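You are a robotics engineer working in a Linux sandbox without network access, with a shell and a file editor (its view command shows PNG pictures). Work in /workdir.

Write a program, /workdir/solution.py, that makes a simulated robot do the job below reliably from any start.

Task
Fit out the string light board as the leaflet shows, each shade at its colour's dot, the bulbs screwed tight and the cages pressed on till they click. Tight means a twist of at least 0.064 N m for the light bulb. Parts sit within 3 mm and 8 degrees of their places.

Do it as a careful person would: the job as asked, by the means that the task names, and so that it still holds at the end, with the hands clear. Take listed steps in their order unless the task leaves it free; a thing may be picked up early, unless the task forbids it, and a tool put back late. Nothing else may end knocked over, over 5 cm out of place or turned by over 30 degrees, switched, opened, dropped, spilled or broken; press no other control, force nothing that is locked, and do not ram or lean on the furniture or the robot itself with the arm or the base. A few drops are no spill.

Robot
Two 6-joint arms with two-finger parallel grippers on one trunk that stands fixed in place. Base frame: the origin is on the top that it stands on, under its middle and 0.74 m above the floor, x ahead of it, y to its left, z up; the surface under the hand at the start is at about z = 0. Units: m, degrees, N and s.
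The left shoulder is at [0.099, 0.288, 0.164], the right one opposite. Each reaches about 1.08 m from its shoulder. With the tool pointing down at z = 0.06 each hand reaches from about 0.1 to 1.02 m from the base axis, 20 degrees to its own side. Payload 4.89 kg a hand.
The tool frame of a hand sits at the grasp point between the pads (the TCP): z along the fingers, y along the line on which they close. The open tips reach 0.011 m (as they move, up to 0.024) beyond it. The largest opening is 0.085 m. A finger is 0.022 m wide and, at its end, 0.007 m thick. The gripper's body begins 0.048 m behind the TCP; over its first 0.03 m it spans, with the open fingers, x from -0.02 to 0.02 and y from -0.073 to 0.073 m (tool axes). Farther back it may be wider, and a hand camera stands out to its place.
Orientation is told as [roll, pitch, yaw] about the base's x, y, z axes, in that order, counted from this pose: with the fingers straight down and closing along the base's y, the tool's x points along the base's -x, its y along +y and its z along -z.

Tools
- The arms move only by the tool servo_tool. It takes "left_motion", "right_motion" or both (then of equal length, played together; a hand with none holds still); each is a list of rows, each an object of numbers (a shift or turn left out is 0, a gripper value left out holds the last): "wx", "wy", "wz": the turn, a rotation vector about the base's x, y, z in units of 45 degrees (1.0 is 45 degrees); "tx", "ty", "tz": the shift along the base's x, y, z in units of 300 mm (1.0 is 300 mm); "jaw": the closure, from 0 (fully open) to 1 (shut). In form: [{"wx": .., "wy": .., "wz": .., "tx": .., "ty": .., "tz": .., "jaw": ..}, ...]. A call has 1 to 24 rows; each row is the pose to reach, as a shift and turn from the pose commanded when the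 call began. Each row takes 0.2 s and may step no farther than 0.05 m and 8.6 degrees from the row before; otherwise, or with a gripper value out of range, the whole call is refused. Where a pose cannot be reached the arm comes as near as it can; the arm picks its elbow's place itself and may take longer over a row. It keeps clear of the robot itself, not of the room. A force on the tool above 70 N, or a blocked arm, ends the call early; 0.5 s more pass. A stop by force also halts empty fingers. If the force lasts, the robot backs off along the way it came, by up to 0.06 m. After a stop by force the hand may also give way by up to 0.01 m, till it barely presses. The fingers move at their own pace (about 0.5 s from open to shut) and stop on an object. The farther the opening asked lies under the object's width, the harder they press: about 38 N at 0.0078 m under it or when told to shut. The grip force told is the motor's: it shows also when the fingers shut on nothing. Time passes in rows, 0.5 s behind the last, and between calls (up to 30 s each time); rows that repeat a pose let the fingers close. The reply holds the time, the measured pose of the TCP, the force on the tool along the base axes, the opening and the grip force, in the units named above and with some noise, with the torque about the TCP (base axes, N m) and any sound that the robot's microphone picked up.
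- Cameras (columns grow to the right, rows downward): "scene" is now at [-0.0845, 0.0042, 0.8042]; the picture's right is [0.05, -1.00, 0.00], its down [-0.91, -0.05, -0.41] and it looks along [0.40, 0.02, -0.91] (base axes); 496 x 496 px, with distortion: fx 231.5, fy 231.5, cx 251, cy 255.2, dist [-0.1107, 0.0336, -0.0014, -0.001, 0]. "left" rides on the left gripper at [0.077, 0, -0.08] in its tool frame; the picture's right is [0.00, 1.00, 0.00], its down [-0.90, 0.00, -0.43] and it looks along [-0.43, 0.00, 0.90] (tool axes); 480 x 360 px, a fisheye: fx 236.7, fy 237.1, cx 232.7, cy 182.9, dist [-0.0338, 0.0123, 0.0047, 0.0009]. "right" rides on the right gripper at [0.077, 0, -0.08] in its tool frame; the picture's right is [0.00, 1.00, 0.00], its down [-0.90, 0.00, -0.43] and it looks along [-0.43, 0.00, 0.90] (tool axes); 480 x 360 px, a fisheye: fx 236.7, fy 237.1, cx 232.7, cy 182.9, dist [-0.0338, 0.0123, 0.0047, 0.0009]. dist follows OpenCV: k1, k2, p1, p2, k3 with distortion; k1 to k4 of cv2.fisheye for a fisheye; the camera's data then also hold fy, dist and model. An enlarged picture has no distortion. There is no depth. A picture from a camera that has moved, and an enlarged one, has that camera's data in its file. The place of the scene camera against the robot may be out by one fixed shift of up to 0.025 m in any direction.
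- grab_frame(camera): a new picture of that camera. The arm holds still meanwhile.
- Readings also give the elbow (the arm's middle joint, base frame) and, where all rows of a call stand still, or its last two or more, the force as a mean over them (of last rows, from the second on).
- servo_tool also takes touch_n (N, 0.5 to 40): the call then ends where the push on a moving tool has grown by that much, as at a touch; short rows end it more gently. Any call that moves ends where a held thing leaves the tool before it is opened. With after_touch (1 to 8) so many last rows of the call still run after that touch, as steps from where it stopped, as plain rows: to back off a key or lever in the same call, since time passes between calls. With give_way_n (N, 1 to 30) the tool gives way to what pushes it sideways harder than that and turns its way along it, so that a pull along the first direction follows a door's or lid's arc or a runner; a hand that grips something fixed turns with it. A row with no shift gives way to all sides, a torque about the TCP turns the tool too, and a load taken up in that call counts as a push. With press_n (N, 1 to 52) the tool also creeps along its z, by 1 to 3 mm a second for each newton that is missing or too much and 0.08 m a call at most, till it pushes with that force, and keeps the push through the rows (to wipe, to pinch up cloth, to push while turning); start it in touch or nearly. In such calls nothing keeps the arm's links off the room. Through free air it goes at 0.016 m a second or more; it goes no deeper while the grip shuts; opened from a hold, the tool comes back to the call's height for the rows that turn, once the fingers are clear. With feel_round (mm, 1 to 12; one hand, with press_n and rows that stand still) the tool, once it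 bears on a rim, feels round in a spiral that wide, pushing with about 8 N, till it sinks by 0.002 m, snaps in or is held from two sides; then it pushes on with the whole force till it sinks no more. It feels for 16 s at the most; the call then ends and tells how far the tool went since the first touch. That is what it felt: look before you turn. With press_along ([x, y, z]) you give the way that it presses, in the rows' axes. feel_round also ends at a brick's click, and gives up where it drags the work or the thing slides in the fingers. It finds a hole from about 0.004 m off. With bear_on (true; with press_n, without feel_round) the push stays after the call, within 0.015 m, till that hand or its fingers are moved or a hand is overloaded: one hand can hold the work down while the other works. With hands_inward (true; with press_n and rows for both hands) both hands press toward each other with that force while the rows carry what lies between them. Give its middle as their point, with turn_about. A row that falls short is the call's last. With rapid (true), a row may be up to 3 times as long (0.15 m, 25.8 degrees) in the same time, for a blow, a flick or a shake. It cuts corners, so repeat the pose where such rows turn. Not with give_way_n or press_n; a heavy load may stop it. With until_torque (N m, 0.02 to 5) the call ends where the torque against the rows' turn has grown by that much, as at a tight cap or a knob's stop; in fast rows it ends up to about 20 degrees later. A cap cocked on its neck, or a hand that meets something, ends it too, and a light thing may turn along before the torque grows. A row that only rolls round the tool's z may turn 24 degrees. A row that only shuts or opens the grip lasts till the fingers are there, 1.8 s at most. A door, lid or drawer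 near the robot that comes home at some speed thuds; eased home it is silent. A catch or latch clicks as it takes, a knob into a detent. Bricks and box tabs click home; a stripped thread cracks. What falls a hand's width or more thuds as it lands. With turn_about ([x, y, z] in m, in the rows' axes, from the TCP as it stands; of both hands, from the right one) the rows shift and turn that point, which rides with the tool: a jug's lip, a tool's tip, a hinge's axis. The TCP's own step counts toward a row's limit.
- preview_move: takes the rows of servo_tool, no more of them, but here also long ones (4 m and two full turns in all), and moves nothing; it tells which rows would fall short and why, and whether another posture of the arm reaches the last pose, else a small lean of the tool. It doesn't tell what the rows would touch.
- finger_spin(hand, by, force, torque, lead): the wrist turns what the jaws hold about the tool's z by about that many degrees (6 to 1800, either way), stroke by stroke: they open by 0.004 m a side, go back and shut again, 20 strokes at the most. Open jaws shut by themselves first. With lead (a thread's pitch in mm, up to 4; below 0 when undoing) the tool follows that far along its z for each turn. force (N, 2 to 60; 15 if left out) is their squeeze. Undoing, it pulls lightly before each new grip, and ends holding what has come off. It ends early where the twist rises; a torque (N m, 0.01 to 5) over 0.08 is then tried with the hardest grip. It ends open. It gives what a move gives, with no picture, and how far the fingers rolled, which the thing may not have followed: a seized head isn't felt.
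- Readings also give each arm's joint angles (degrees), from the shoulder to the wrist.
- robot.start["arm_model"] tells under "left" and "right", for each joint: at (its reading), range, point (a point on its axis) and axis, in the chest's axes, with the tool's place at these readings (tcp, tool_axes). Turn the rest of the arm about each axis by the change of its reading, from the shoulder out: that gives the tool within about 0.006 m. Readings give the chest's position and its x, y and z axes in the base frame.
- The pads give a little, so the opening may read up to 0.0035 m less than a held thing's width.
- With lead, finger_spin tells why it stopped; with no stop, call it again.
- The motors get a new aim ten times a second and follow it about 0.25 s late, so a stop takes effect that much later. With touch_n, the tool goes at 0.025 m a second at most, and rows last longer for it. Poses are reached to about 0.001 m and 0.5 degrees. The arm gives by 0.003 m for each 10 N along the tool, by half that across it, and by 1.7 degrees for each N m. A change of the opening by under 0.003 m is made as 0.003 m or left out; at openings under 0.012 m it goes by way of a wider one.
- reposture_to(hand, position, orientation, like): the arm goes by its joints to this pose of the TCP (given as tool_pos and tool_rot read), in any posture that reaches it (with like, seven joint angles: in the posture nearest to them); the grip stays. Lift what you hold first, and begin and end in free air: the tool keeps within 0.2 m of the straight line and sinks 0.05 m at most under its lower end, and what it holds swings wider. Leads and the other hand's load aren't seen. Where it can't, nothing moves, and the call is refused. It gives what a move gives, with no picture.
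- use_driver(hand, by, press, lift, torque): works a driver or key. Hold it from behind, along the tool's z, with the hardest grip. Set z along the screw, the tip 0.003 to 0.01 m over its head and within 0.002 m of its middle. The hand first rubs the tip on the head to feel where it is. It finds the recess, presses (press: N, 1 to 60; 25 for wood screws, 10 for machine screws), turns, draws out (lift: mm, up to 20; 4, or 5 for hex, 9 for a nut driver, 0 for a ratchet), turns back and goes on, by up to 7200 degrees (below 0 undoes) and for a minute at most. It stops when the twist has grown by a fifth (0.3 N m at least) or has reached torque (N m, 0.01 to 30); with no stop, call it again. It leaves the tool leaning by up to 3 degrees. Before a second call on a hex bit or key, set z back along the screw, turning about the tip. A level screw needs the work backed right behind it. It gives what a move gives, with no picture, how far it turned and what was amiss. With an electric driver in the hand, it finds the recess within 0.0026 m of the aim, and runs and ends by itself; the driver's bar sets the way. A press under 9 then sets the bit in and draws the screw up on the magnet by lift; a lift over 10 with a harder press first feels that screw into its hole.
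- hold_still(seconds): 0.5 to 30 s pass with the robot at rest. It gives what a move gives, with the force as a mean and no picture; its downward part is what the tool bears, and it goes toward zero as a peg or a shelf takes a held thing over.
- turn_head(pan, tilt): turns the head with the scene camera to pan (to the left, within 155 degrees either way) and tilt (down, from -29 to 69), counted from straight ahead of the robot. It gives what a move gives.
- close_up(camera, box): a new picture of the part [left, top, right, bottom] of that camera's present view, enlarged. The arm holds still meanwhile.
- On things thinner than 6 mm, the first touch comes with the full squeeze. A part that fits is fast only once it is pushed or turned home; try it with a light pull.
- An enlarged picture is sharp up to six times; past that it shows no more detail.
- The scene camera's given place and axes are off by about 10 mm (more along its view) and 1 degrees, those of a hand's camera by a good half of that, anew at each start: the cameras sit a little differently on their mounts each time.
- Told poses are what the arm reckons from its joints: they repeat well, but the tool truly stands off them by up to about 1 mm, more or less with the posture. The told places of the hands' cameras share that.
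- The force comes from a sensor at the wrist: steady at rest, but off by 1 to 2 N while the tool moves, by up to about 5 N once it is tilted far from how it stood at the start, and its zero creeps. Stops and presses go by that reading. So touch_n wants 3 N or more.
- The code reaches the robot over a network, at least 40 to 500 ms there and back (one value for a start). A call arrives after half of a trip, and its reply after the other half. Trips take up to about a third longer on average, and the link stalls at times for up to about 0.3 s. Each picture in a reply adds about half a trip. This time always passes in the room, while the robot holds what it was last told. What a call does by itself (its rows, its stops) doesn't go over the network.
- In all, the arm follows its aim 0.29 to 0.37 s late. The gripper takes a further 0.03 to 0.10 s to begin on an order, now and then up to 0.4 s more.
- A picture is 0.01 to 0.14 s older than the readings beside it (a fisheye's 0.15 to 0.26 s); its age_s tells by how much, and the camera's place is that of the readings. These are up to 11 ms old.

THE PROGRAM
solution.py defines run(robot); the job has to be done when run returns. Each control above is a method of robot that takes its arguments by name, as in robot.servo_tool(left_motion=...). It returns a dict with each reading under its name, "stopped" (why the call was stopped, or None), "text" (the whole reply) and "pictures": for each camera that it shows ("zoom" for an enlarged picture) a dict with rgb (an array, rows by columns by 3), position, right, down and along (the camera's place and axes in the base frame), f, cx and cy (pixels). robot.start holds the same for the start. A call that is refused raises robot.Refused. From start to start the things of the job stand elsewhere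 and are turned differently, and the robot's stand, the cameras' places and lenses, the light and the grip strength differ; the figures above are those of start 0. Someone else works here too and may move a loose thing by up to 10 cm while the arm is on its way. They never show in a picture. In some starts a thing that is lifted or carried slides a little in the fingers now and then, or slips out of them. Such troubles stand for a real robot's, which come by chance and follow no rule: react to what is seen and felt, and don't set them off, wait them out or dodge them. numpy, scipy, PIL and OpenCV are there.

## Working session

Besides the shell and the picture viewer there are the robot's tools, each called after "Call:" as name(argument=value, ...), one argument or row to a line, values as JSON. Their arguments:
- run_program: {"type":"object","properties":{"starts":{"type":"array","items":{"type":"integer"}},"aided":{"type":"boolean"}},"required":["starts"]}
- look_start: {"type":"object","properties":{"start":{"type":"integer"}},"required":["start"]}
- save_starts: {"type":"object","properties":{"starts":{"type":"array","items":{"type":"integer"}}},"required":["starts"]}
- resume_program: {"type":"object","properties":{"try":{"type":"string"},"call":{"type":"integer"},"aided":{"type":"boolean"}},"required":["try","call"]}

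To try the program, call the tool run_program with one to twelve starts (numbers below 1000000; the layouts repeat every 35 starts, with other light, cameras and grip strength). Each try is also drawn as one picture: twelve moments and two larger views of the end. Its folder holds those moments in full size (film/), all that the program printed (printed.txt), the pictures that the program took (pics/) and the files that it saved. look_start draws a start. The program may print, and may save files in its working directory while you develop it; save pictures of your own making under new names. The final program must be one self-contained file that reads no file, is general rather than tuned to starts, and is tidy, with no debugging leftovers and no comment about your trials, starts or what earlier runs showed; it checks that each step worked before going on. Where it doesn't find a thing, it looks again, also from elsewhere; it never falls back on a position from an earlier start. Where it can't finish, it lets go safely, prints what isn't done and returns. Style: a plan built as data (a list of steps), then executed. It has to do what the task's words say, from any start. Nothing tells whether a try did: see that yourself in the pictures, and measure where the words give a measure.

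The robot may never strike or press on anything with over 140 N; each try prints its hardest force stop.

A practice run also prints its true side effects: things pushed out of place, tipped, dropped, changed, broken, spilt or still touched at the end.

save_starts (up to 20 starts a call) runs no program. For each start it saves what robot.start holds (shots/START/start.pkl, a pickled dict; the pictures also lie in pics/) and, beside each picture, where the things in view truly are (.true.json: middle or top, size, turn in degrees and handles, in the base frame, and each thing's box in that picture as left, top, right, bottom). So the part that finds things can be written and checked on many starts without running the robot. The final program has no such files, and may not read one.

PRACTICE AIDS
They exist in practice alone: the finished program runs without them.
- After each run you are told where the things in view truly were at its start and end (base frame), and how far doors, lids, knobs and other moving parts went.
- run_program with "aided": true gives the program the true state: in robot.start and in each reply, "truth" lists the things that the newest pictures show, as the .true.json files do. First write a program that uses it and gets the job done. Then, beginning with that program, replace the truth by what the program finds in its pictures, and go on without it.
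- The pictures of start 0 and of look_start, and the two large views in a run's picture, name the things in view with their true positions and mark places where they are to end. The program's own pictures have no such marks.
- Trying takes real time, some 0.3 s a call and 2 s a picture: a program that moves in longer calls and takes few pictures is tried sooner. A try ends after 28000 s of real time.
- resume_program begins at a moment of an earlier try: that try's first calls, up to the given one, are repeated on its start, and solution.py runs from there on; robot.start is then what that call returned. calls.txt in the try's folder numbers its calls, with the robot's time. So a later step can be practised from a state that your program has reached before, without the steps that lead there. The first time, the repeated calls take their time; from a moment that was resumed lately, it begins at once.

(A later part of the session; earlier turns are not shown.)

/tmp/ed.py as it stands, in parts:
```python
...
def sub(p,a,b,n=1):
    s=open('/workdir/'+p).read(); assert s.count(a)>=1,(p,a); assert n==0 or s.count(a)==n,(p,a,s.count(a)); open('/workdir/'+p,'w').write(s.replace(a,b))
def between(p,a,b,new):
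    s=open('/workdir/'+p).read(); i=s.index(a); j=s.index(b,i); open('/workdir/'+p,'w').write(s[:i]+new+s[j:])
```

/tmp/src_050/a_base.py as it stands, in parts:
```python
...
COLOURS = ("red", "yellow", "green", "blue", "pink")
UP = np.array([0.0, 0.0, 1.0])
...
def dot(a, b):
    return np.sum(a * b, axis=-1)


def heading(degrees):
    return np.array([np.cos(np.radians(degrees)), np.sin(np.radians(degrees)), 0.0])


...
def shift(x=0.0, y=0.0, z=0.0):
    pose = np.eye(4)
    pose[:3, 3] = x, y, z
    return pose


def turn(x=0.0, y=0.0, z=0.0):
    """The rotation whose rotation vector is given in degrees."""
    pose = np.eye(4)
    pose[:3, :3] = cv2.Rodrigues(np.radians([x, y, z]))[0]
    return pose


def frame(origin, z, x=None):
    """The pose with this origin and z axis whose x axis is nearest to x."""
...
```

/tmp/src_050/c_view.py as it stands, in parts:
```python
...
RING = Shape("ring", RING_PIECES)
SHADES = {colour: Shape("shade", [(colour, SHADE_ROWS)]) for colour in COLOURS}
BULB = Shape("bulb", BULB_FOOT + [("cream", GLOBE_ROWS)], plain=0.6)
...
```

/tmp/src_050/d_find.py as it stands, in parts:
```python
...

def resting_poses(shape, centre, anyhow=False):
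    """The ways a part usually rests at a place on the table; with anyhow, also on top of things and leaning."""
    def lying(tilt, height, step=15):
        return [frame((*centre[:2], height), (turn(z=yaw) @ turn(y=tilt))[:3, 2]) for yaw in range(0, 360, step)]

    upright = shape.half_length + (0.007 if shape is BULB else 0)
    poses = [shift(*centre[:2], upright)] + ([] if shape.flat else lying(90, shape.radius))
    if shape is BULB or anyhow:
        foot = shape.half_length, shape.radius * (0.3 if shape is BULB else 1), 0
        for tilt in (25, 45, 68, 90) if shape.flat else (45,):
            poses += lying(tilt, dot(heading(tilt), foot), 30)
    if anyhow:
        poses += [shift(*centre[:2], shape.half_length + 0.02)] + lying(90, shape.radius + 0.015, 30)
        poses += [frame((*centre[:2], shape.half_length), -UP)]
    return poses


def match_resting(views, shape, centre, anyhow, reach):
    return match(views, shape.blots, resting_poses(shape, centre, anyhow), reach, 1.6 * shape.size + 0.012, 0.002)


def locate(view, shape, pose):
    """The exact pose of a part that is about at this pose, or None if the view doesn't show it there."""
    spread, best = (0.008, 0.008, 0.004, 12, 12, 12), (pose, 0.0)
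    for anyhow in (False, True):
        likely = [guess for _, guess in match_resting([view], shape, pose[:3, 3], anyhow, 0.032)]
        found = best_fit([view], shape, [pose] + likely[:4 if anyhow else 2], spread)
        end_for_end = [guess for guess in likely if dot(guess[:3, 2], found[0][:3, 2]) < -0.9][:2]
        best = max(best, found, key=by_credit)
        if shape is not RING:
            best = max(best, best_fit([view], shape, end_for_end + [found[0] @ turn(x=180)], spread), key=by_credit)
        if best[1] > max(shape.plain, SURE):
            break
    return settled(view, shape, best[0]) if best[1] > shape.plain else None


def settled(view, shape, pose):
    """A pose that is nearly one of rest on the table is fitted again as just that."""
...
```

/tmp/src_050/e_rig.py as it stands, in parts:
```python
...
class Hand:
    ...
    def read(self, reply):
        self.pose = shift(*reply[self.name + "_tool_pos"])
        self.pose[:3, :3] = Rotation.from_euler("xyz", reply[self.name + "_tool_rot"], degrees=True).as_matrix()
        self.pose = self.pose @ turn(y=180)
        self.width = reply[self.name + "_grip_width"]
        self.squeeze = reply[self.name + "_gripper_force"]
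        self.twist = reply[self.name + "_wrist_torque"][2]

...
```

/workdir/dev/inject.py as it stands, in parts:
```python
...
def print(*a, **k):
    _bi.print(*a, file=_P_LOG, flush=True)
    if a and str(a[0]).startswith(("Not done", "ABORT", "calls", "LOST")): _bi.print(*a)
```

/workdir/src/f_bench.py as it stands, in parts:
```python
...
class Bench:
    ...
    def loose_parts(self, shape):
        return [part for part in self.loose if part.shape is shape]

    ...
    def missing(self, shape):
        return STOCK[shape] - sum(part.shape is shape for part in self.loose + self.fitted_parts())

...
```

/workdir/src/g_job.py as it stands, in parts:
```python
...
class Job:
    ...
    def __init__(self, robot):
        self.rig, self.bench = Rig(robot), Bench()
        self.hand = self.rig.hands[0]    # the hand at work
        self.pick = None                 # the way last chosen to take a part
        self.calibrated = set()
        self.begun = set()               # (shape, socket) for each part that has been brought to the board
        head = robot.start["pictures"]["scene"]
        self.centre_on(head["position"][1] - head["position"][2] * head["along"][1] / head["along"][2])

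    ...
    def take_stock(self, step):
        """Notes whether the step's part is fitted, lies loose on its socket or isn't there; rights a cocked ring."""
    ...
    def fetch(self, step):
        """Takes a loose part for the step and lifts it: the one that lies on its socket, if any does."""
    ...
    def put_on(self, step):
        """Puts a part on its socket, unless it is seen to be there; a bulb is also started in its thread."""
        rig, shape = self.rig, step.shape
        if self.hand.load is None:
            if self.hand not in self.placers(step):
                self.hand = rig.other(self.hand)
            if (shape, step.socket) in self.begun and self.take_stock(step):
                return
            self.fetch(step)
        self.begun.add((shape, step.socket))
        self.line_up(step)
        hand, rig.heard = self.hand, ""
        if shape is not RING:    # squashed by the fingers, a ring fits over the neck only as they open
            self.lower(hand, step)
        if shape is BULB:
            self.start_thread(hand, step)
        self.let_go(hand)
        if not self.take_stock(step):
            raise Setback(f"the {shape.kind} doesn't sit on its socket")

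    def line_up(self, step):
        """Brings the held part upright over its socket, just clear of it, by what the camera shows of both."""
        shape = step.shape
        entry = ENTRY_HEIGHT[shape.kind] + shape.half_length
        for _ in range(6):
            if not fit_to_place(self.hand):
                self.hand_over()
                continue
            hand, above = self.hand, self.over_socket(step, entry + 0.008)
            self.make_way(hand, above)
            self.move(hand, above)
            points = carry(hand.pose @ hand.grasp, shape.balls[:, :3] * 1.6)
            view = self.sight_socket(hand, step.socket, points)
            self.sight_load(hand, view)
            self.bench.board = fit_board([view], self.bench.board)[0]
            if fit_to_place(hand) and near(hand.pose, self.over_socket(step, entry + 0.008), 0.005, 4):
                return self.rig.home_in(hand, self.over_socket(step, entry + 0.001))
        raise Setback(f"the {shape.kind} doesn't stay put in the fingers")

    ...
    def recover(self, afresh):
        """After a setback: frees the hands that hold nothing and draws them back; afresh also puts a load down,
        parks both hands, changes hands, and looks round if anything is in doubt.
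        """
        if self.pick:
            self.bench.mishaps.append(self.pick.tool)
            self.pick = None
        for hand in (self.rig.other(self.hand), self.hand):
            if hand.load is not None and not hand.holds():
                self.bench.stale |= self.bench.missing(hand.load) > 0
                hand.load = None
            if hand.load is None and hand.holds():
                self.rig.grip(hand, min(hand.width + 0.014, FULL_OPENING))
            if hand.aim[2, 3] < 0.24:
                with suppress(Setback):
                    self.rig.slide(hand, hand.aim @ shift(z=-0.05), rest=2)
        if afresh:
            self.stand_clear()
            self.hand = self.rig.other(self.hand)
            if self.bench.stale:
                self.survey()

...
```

```bash
cd /workdir && show(){ awk -v a=$2 -v b=$3 '$1>=a && $1<=b' runs/051_start$1/log.txt | grep -E "$4" | sed 's/  */ /g; s/ moved([^)]*)//; s/ yaw.*//' | cut -c1-110; }; echo 300; show 300 640 790 "DROP|SETBACK|loose cage|missing|pick|LOST|step" ; echo 322; show 322 363 620 "DROP|SETBACK|loose bulb.*tilt[^0]|missing|pick" | head -24;  echo 328; show 328 563 830 "DROP|SETBACK|loose bulb.*tilt[^0]|missing|pick"| head -24; echo 306; show 306 380 900 "DROP|SETBACK|step" | head -24
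```

```text
300
 655 1424.6 === step 22
 655 1424.6 pick left part(476,303,25) tilt0 gap30.1 open85 cost1.1 cpu0.2
 657 1428.9 pick left part(480,302,25) tilt0 gap32.6 open85 cost1.1 cpu0.0
 662 1439.2 SETBACK stopped in row 3 (left hand): the held thing left the tool; the commanded pose is now the 
 663 1441.3 pick left part(490,437,25) tilt0 gap35.1 open69 cost0.3 cpu1.1
 665 1444.7 pick left part(493,437,25) tilt0 gap35.6 open69 cost0.3 cpu0.1
 684 1506.0 DROP cage (370,121,186)
 684 1506.0 SETBACK dropped
 712 1553.0 missing [0, 0, 0, 0, 0, 0, 0, 0] clutter 15
 712 1553.0 loose cage (386,-313,25) tilt90
 712 1553.0 loose cage (473,-202,25) tilt90
 712 1553.0 loose cage (340,334,25) tilt90
 712 1553.0 loose cage (408,291,25) tilt90
 712 1553.0 loose cage (218,-680,25) tilt90
 714 1572.1 === step 23
 720 1581.0 === step 24
 720 1581.0 pick right part(408,291,25) tilt0 gap5.6 open69 cost0.9 cpu1.0
 722 1585.8 pick right part(410,290,25) tilt0 gap5.8 open69 cost0.9 cpu0.1
 731 1607.2 SETBACK the cage had to be moved to where it can be taken well
 732 1609.3 pick right part(240,210,26) tilt0 gap31.2 open69 cost0.3 cpu0.9
 734 1611.9 pick right part(240,206,25) tilt0 gap28.2 open69 cost0.3 cpu0.2
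 761 1687.1 === step 25
 767 1695.9 === step 26
 767 1695.9 pick right part(386,-313,25) tilt0 gap42.8 open69 cost0.3 cpu1.0
 772 1713.3 pick right part(386,-312,25) tilt0 gap44.7 open69 cost0.3 cpu0.1
 779 1728.9 DROP cage (220,-12,100)
 779 1728.9 SETBACK dropped
 782 1734.0 LOST
 782 1734.0 pick right part(473,-202,25) tilt10 gap21.0 open69 cost0.3 cpu0.6
 784 1738.7 pick right part(474,-199,25) tilt10 gap21.4 open69 cost0.3 cpu0.1
322
 363 789.1 pick right part(478,-116,44) tilt0 gap22.1 open55 cost0.0 cpu0.9
 365 794.2 pick right part(477,-116,44) tilt0 gap22.1 open55 cost0.0 cpu0.1
 371 808.2 DROP bulb (360,18,180)
 371 808.2 SETBACK dropped
 399 855.4 missing [0, 0, 0, 0, 0, 0, 0, 0] clutter 13
 399 855.4 loose bulb (489,-282,19) tilt90
 399 855.4 loose bulb (417,-37,19) tilt90
 399 855.4 pick left part(417,-37,19) tilt0 gap3.2 open85 cost1.1 cpu0.4
 401 874.4 pick left part(416,-36,19) tilt0 gap4.0 open85 cost1.1 cpu0.2
 404 881.1 SETBACK the fingers met something on the way in
 410 901.1 pick right part(416,-36,19) tilt0 gap4.0 open85 cost1.1 cpu0.4
 412 904.4 SETBACK the bulb is not where it was seen
 440 952.1 missing [0, 0, 0, 0, 0, 0, 0, 0] clutter 11
 440 952.1 loose bulb (489,-282,19) tilt90
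 440 952.1 loose bulb (416,-11,19) tilt90
 440 952.1 pick left part(416,-11,19) tilt10 gap-0.5 open85 cost1.1 cpu0.4
 442 972.5 SETBACK the bulb is not where it was seen
 497 1095.8 missing [0, 0, 0, 0, 0, 0, 0, 0] clutter 14
 497 1095.8 loose bulb (488,-282,19) tilt90
 497 1095.8 loose bulb (418,-39,19) tilt90
 500 1129.0 pick right part(418,-39,19) tilt0 gap2.5 open85 cost1.1 cpu0.4
 502 1132.3 SETBACK the bulb is not where it was seen
 557 1249.9 missing [0, 0, 0, 0, 0, 0, 0, 0] clutter 14
 557 1249.9 loose bulb (488,-282,19) tilt90
328
 563 1123.1 pick right part(428,-108,44) tilt0 gap20.6 open55 cost0.0 cpu0.5
 565 1127.2 pick right part(429,-107,44) tilt0 gap20.1 open55 cost0.0 cpu0.1
 571 1140.3 DROP bulb (338,-195,180)
 571 1140.3 SETBACK dropped
 599 1179.4 missing [0, 0, 0, 0, 0, 0, 0, 0] clutter 17
 599 1179.4 loose bulb (387,-139,30) tilt45
 599 1179.4 pick left part(387,-139,30) tilt45 gap-4.4 open55 cost0.0 cpu0.5
 601 1197.9 SETBACK the bulb is not where it was seen
 628 1240.5 missing [0, 0, 0, 0, 0, 0, 0, 0] clutter 18
 628 1240.5 loose bulb (387,-165,30) tilt45
 630 1258.5 pick right part(387,-165,30) tilt45 gap-4.3 open55 cost0.0 cpu0.6
 636 1284.3 SETBACK the bulb is not where it was seen
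 692 1394.8 missing [0, 0, 0, 0, 0, 0, 0, 0] clutter 15
 692 1394.8 loose bulb (387,-136,34) tilt90
 692 1394.8 pick right part(387,-136,34) tilt10 gap3.2 open85 cost1.1 cpu0.8
 696 1435.8 SETBACK the bulb is not where it was seen
 752 1548.0 missing [0, 0, 0, 0, 0, 0, 0, 0] clutter 14
 752 1548.0 loose bulb (387,-164,34) tilt90
 755 1582.5 pick left part(387,-164,34) tilt0 gap-2.0 open85 cost1.1 cpu0.5
 758 1585.8 pick left part(387,-138,34) tilt25 gap-4.7 open24 cost0.45 cpu0.3
 760 1592.2 pick left part(387,-138,34) tilt26 gap-0.3 open85 cost1.1 cpu0.3
 764 1606.3 pick left part(387,-139,34) tilt27 gap0.0 open85 cost1.1 cpu0.2
 773 1627.7 SETBACK the bulb had to be moved to where it can be taken well
 777 1639.0 pick left part(210,-150,20) tilt0 gap37.9 open47 cost0.3 cpu0.3
306
 419 851.9 === step 12
 428 871.1 DROP bulb (371,122,140)
 428 871.1 SETBACK dropped
 431 874.5 === step 13
 479 962.4 === step 14
 515 1040.2 DROP bulb (370,44,140)
 515 1040.2 SETBACK dropped
 556 1118.2 SETBACK the bulb had to be moved to where it can be taken well
 592 1203.0 === step 15
 636 1279.3 === step 16
 644 1296.6 DROP bulb (370,-34,150)
 644 1296.6 SETBACK dropped
 733 1499.8 === step 17
 774 1573.1 === step 22
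 784 1597.1 SETBACK the fingers didn't find the cage
 806 1663.3 DROP cage (370,123,185)
 806 1663.3 SETBACK dropped
 836 1722.5 === step 23
 842 1729.8 === step 24
 846 1742.6 SETBACK the cage is not where it was seen
 880 1807.8 DROP cage (239,-115,124)
 880 1807.8 SETBACK dropped
```

```bash
cd /workdir && python3 - <<'P'
import glob,cv2,numpy as np,re
ims=[]
for s in (322,328,309,316):
    L=open(f'runs/051_start{s}/log.txt').read().split('\n')
    ns=[int(l.split()[0]) for l in L if 'SETBACK' in l and 'not where' in l and ('bulb' in l or s==316)][:5 if s!=309 else 1]
    for n in ns:
        sup=max(float(re.search(r'sup(\S+)',l)[1]) for l in L if l and int(l.split()[0])==n and 'sup' in l)
        f=glob.glob(f'runs/051_start{s}/ov/{n:04d}_*')[0]; im=cv2.resize(cv2.imread(f),(300,300)); cv2.putText(im,f'{s} best {sup}',(4,292),0,0.5,(0,0,255),2); ims.append(im)
ims=ims[:15]+[ims[0]*0]*(15-len(ims))
cv2.imwrite('/tmp/m.png',np.vstack([np.hstack(ims[k:k+5]) for k in (0,5,10)]))
P
```

```text
(no output)
```

View /tmp/m.png

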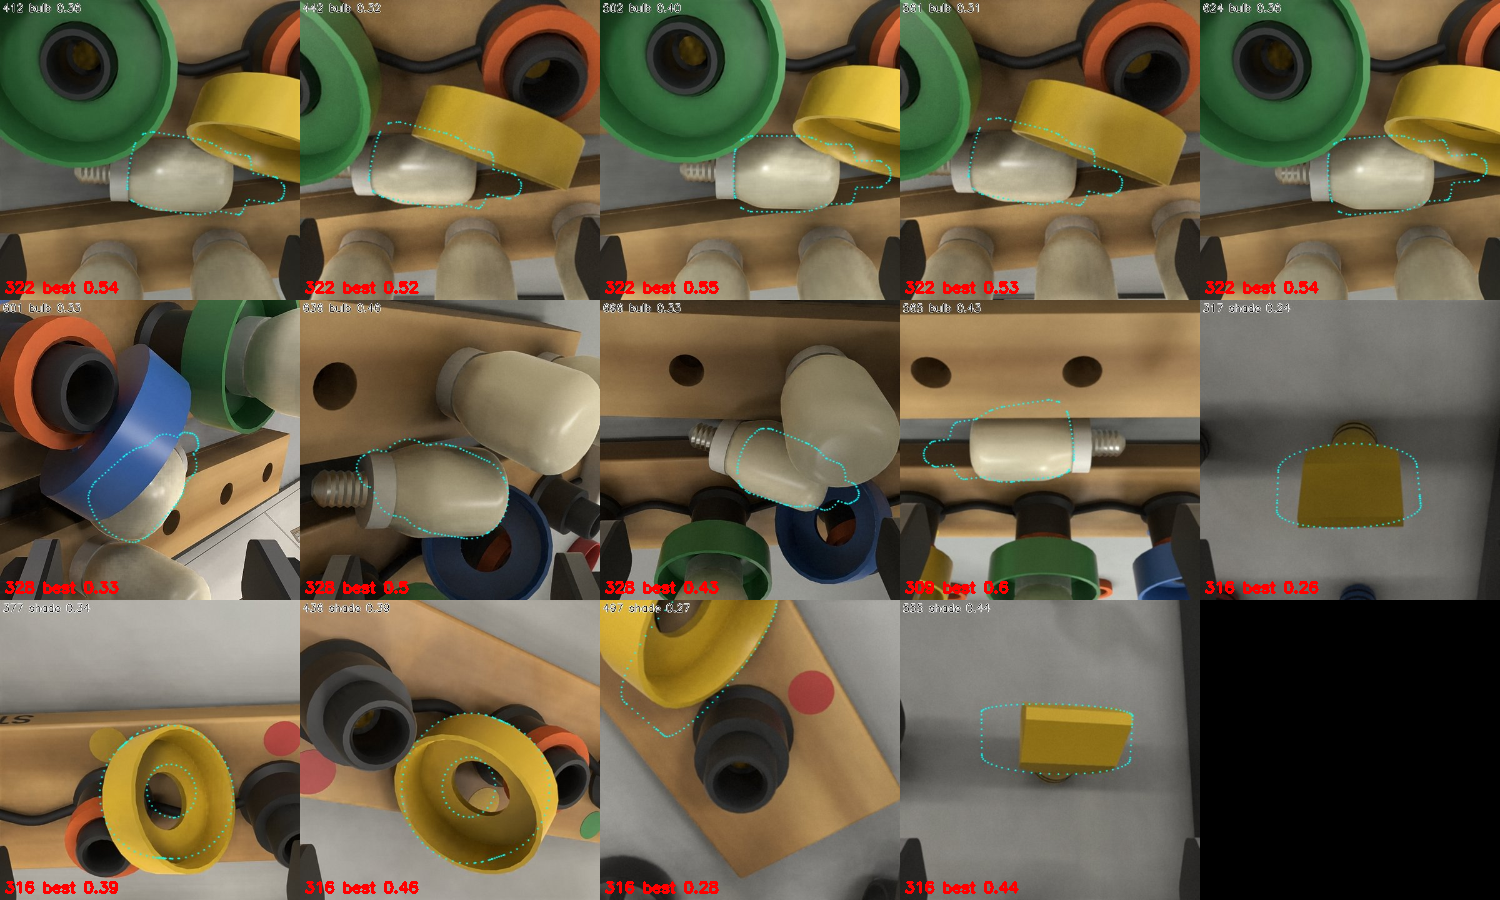

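```bash
cd /workdir && cat > /tmp/e7.py <<'P'
exec(open('/tmp/ed.py').read())
between('src/d_find.py','''def resting_poses(''','''def match_resting(''','''def resting_poses(shape, centre, anyhow=False):
    """The ways a part usually rests at a place on the table; with anyhow, also on top of things and leaning."""
    def lying(tilt, height, step=15):
        return [frame((*centre[:2], height), (turn(z=yaw) @ turn(y=tilt))[:3, 2]) for yaw in range(0, 360, step)]

    upright = shape.half_length + (0.007 if shape is BULB else 0)
    poses = [shift(*centre[:2], upright)] + ([] if shape.flat else lying(90, shape.radius))
    if shape is BULB or anyhow:
        foot = shape.half_length, shape.radius * (0.3 if shape is BULB else 1), 0
        for tilt in (25, 45, 68, 90) if shape.flat else (45,):
            poses += lying(tilt, dot(heading(tilt), foot), 30)
            if shape.flat and tilt < 90:
                poses += lying(tilt, dot(heading(tilt), foot) + 0.02, 30)
    if anyhow:
        poses += [shift(*centre[:2], shape.half_length + 0.02)] + lying(90, shape.radius + 0.015, 30)
        poses += [frame((*centre[:2], shape.half_length), -UP)]
    return poses


''')
sub('src/d_find.py','''    return settled(view, shape, best[0]) if best[1] > shape.plain else None''',
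'''    return settled(view, shape, best[0]) if best[1] > min(shape.plain, 0.5) else None''')
sub('src/g_job.py','''        self.begun = set()               # (shape, socket) for each part that has been brought to the board
''','''        self.begun = set()               # (shape, socket) for each part that has been brought to the board
        self.doubtful = set()            # those of them that a falling part may have knocked off since
''')
sub('src/g_job.py','''            if (shape, step.socket) in self.begun and self.take_stock(step):
                return
            self.fetch(step)
''','''            if (shape, step.socket) in self.begun and self.take_stock(step):
                return
        if self.hand.load is not shape:
            self.check_below(step)
            self.fetch(step)
''')
sub('src/g_job.py','''    def line_up(self, step):
''','''    def check_below(self, step):
        """Makes sure of the unfastened part that the step's one goes on, if that is in doubt and can be seen."""
        below = {"shade": RING, "bulb": SHADES[COLOURS[step.socket]]}.get(step.shape.kind)
        covered = step.socket in map(self.bench.socket_under, self.bench.loose_parts(step.shape))
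        if (below, step.socket) in self.doubtful and not covered:
            self.put_on(step._replace(shape=below))
            self.doubtful.remove((below, step.socket))

    def line_up(self, step):
''')
sub('src/g_job.py','''                self.bench.stale |= self.bench.missing(hand.load) > 0
                hand.load = None
''','''                self.bench.stale |= self.bench.missing(hand.load) > 0
                hand.load, self.doubtful = None, set(self.begun)
''')
P
python3 /tmp/e7.py; python3 - <<'P'
import glob,re
out=[]
for f in sorted(glob.glob('/workdir/runs/0[2345]*/log.txt')):
    L=open(f).read().split('\n')
    for l in L:
        if 'SETBACK the bulb is not where' in l:
            n=l.split()[0]; F=[x for x in L if x.split()[:1]==[n] and 'fit bulb' in x]
            if F:
                b=max(F,key=lambda x:float(re.search(r'sup(\S+)',x)[1])); e=re.search(r'err\((\S+)\)',b)
                out.append(f"{f.split('/')[3][4:]}:{re.search(r'sup(\S+)',b)[1]}"+(f"/{max(abs(float(v)) for v in e[1].split(',')):.0f}" if e else ''))
print(*out)
P
cat dev/lib.py | head -30
```

```text
start2:0.27/76 start2:0.09/46 start5:0.30/104 start5:0.32/78 start6:0.18/63 start6:0.23/68 start22:0.58/2 start309:0.60/2 start322:0.54/50 start322:0.52/52 start322:0.55/50 start322:0.53/52 start322:0.54/50 start322:0.55/50 start322:0.60/51 start322:0.60/50 start322:0.52/48 start328:0.33/24 start328:0.50/36 start328:0.43/2
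import os; os.environ["OMP_NUM_THREADS"]=os.environ["OPENBLAS_NUM_THREADS"]="1"
import pickle,glob,sys,os
src=''.join(open(f).read() for f in sorted(glob.glob('/workdir/src/*.py')))
exec(compile(src,'sol','exec'))
np.set_printoptions(precision=4,suppress=True,linewidth=170)
def sheet(ims,cols,out='/tmp/m.png',scale=1):
    h=max(i.shape[0] for i in ims); w=max(i.shape[1] for i in ims); rows=-(-len(ims)//cols)
    W=np.zeros((rows*h,cols*w,3),np.uint8)
    for k,i in enumerate(ims):
        if i.dtype!=np.uint8: i=np.clip(i*255,0,255).astype(np.uint8)
        if i.ndim==2: i=np.dstack([i]*3)
        W[k//cols*h:k//cols*h+i.shape[0],k%cols*w:k%cols*w+i.shape[1]]=i
    if scale!=1: W=cv2.resize(W,None,fx=scale,fy=scale,interpolation=cv2.INTER_AREA if scale<1 else cv2.INTER_CUBIC)
    cv2.imwrite(out,W[...,::-1])
def load_survey(s,run='010'):
    class R: start=pickle.load(open(f'/workdir/shots/{s}/start.pkl','rb'))
    rig=Rig(R); D=pickle.load(open(f'/workdir/runs/{run}_start{s}/data.pkl','rb')); V=[]; T={}
    for h in rig.hands: h.aim=hand_pose((0.4,0.55*h.arm.side,0.36))
    for hn,pose,w,c,tr in D['views']:
        h=rig.hands[hn=='right']; h.pose=pose; h.width=w
        V.append(View(c,h.camera,pose,rig.blockers(h)))
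        for t in tr or []: T[(t['name'],tuple(np.round(t['centre'],2)))]=t
    return rig,V,list(T.values())
def draw(view,items,scale=2):
    im=cv2.resize(view.picture['rgb'],None,fx=scale,fy=scale,interpolation=cv2.INTER_CUBIC)
    for pts,col in items:
        u,v=project(view.picture,carry(inverse(view.pose),pts))
        for a,b in zip(u,v):
            if abs(a)<2e3 and abs(b)<2e3: cv2.circle(im,(int((a+0.5)*scale*16-8),int((b+0.5)*scale*16-8)),12,col,-1,cv2.LINE_AA,4)
    return im
```

```bash
cd /workdir; ls; wc -l src/*; diff -r /tmp/src_050 src
```

```text
build.sh
dev
exp.sh
pics
runs
shots
solution.py
src
start0
tools
  105 src/a_base.py
  150 src/b_arm.py
  263 src/c_view.py
  324 src/d_find.py
  230 src/e_rig.py
  302 src/f_bench.py
  543 src/g_job.py
 1917 total
diff -r /tmp/src_050/d_find.py src/d_find.py
226a227,228
>             if shape.flat and tilt < 90:
>                 poses += lying(tilt, dot(heading(tilt), foot) + 0.02, 30)
249c251
<     return settled(view, shape, best[0]) if best[1] > shape.plain else None
---
>     return settled(view, shape, best[0]) if best[1] > min(shape.plain, 0.5) else None
diff -r /tmp/src_050/f_bench.py src/f_bench.py
241a242
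>         bench.stale = True
diff -r /tmp/src_050/g_job.py src/g_job.py
33a34
>         self.doubtful = set()            # those of them that a falling part may have knocked off since
114c115
<         """A close look at a loose part and its neighbours."""
---
>         """A close look at a loose part and its neighbours; another one if the part is off the picture's middle."""
116,122c117,127
<         view = self.rig.picture(hand, part.pose[:3, 3] + reach)
<         pose = locate(view, part.shape, part.pose)
<         if pose is None:
<             self.bench.not_there.append(part)
<             self.bench.stale = True
<             raise Setback(f"the {part.shape.kind} is not where it was seen")
<         part.pose = pose
---
>         for _ in range(3):
>             expected = part.pose
>             view = self.rig.picture(hand, expected[:3, 3] + reach)
>             pose = locate(view, part.shape, expected)
>             if pose is None:
>                 self.bench.not_there.append(part)
>                 self.bench.stale = True
>                 raise Setback(f"the {part.shape.kind} is not where it was seen")
>             part.pose = pose
>             if near(pose, expected, 0.02, np.inf):
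>                 break
310a316,317
>         if self.hand.load is not shape:
>             self.check_below(step)
322a330,337
>     def check_below(self, step):
>         """Makes sure of the unfastened part that the step's one goes on, if that is in doubt and can be seen."""
>         below = {"shade": RING, "bulb": SHADES[COLOURS[step.socket]]}.get(step.shape.kind)
>         covered = step.socket in map(self.bench.socket_under, self.bench.loose_parts(step.shape))
>         if (below, step.socket) in self.doubtful and not covered:
>             self.put_on(step._replace(shape=below))
>             self.doubtful.remove((below, step.socket))
> 
474c489
<                 hand.load = None
---
>                 hand.load, self.doubtful = None, set(self.begun)
490a506
>                     self.bench.stale |= count % 6 == 0
```

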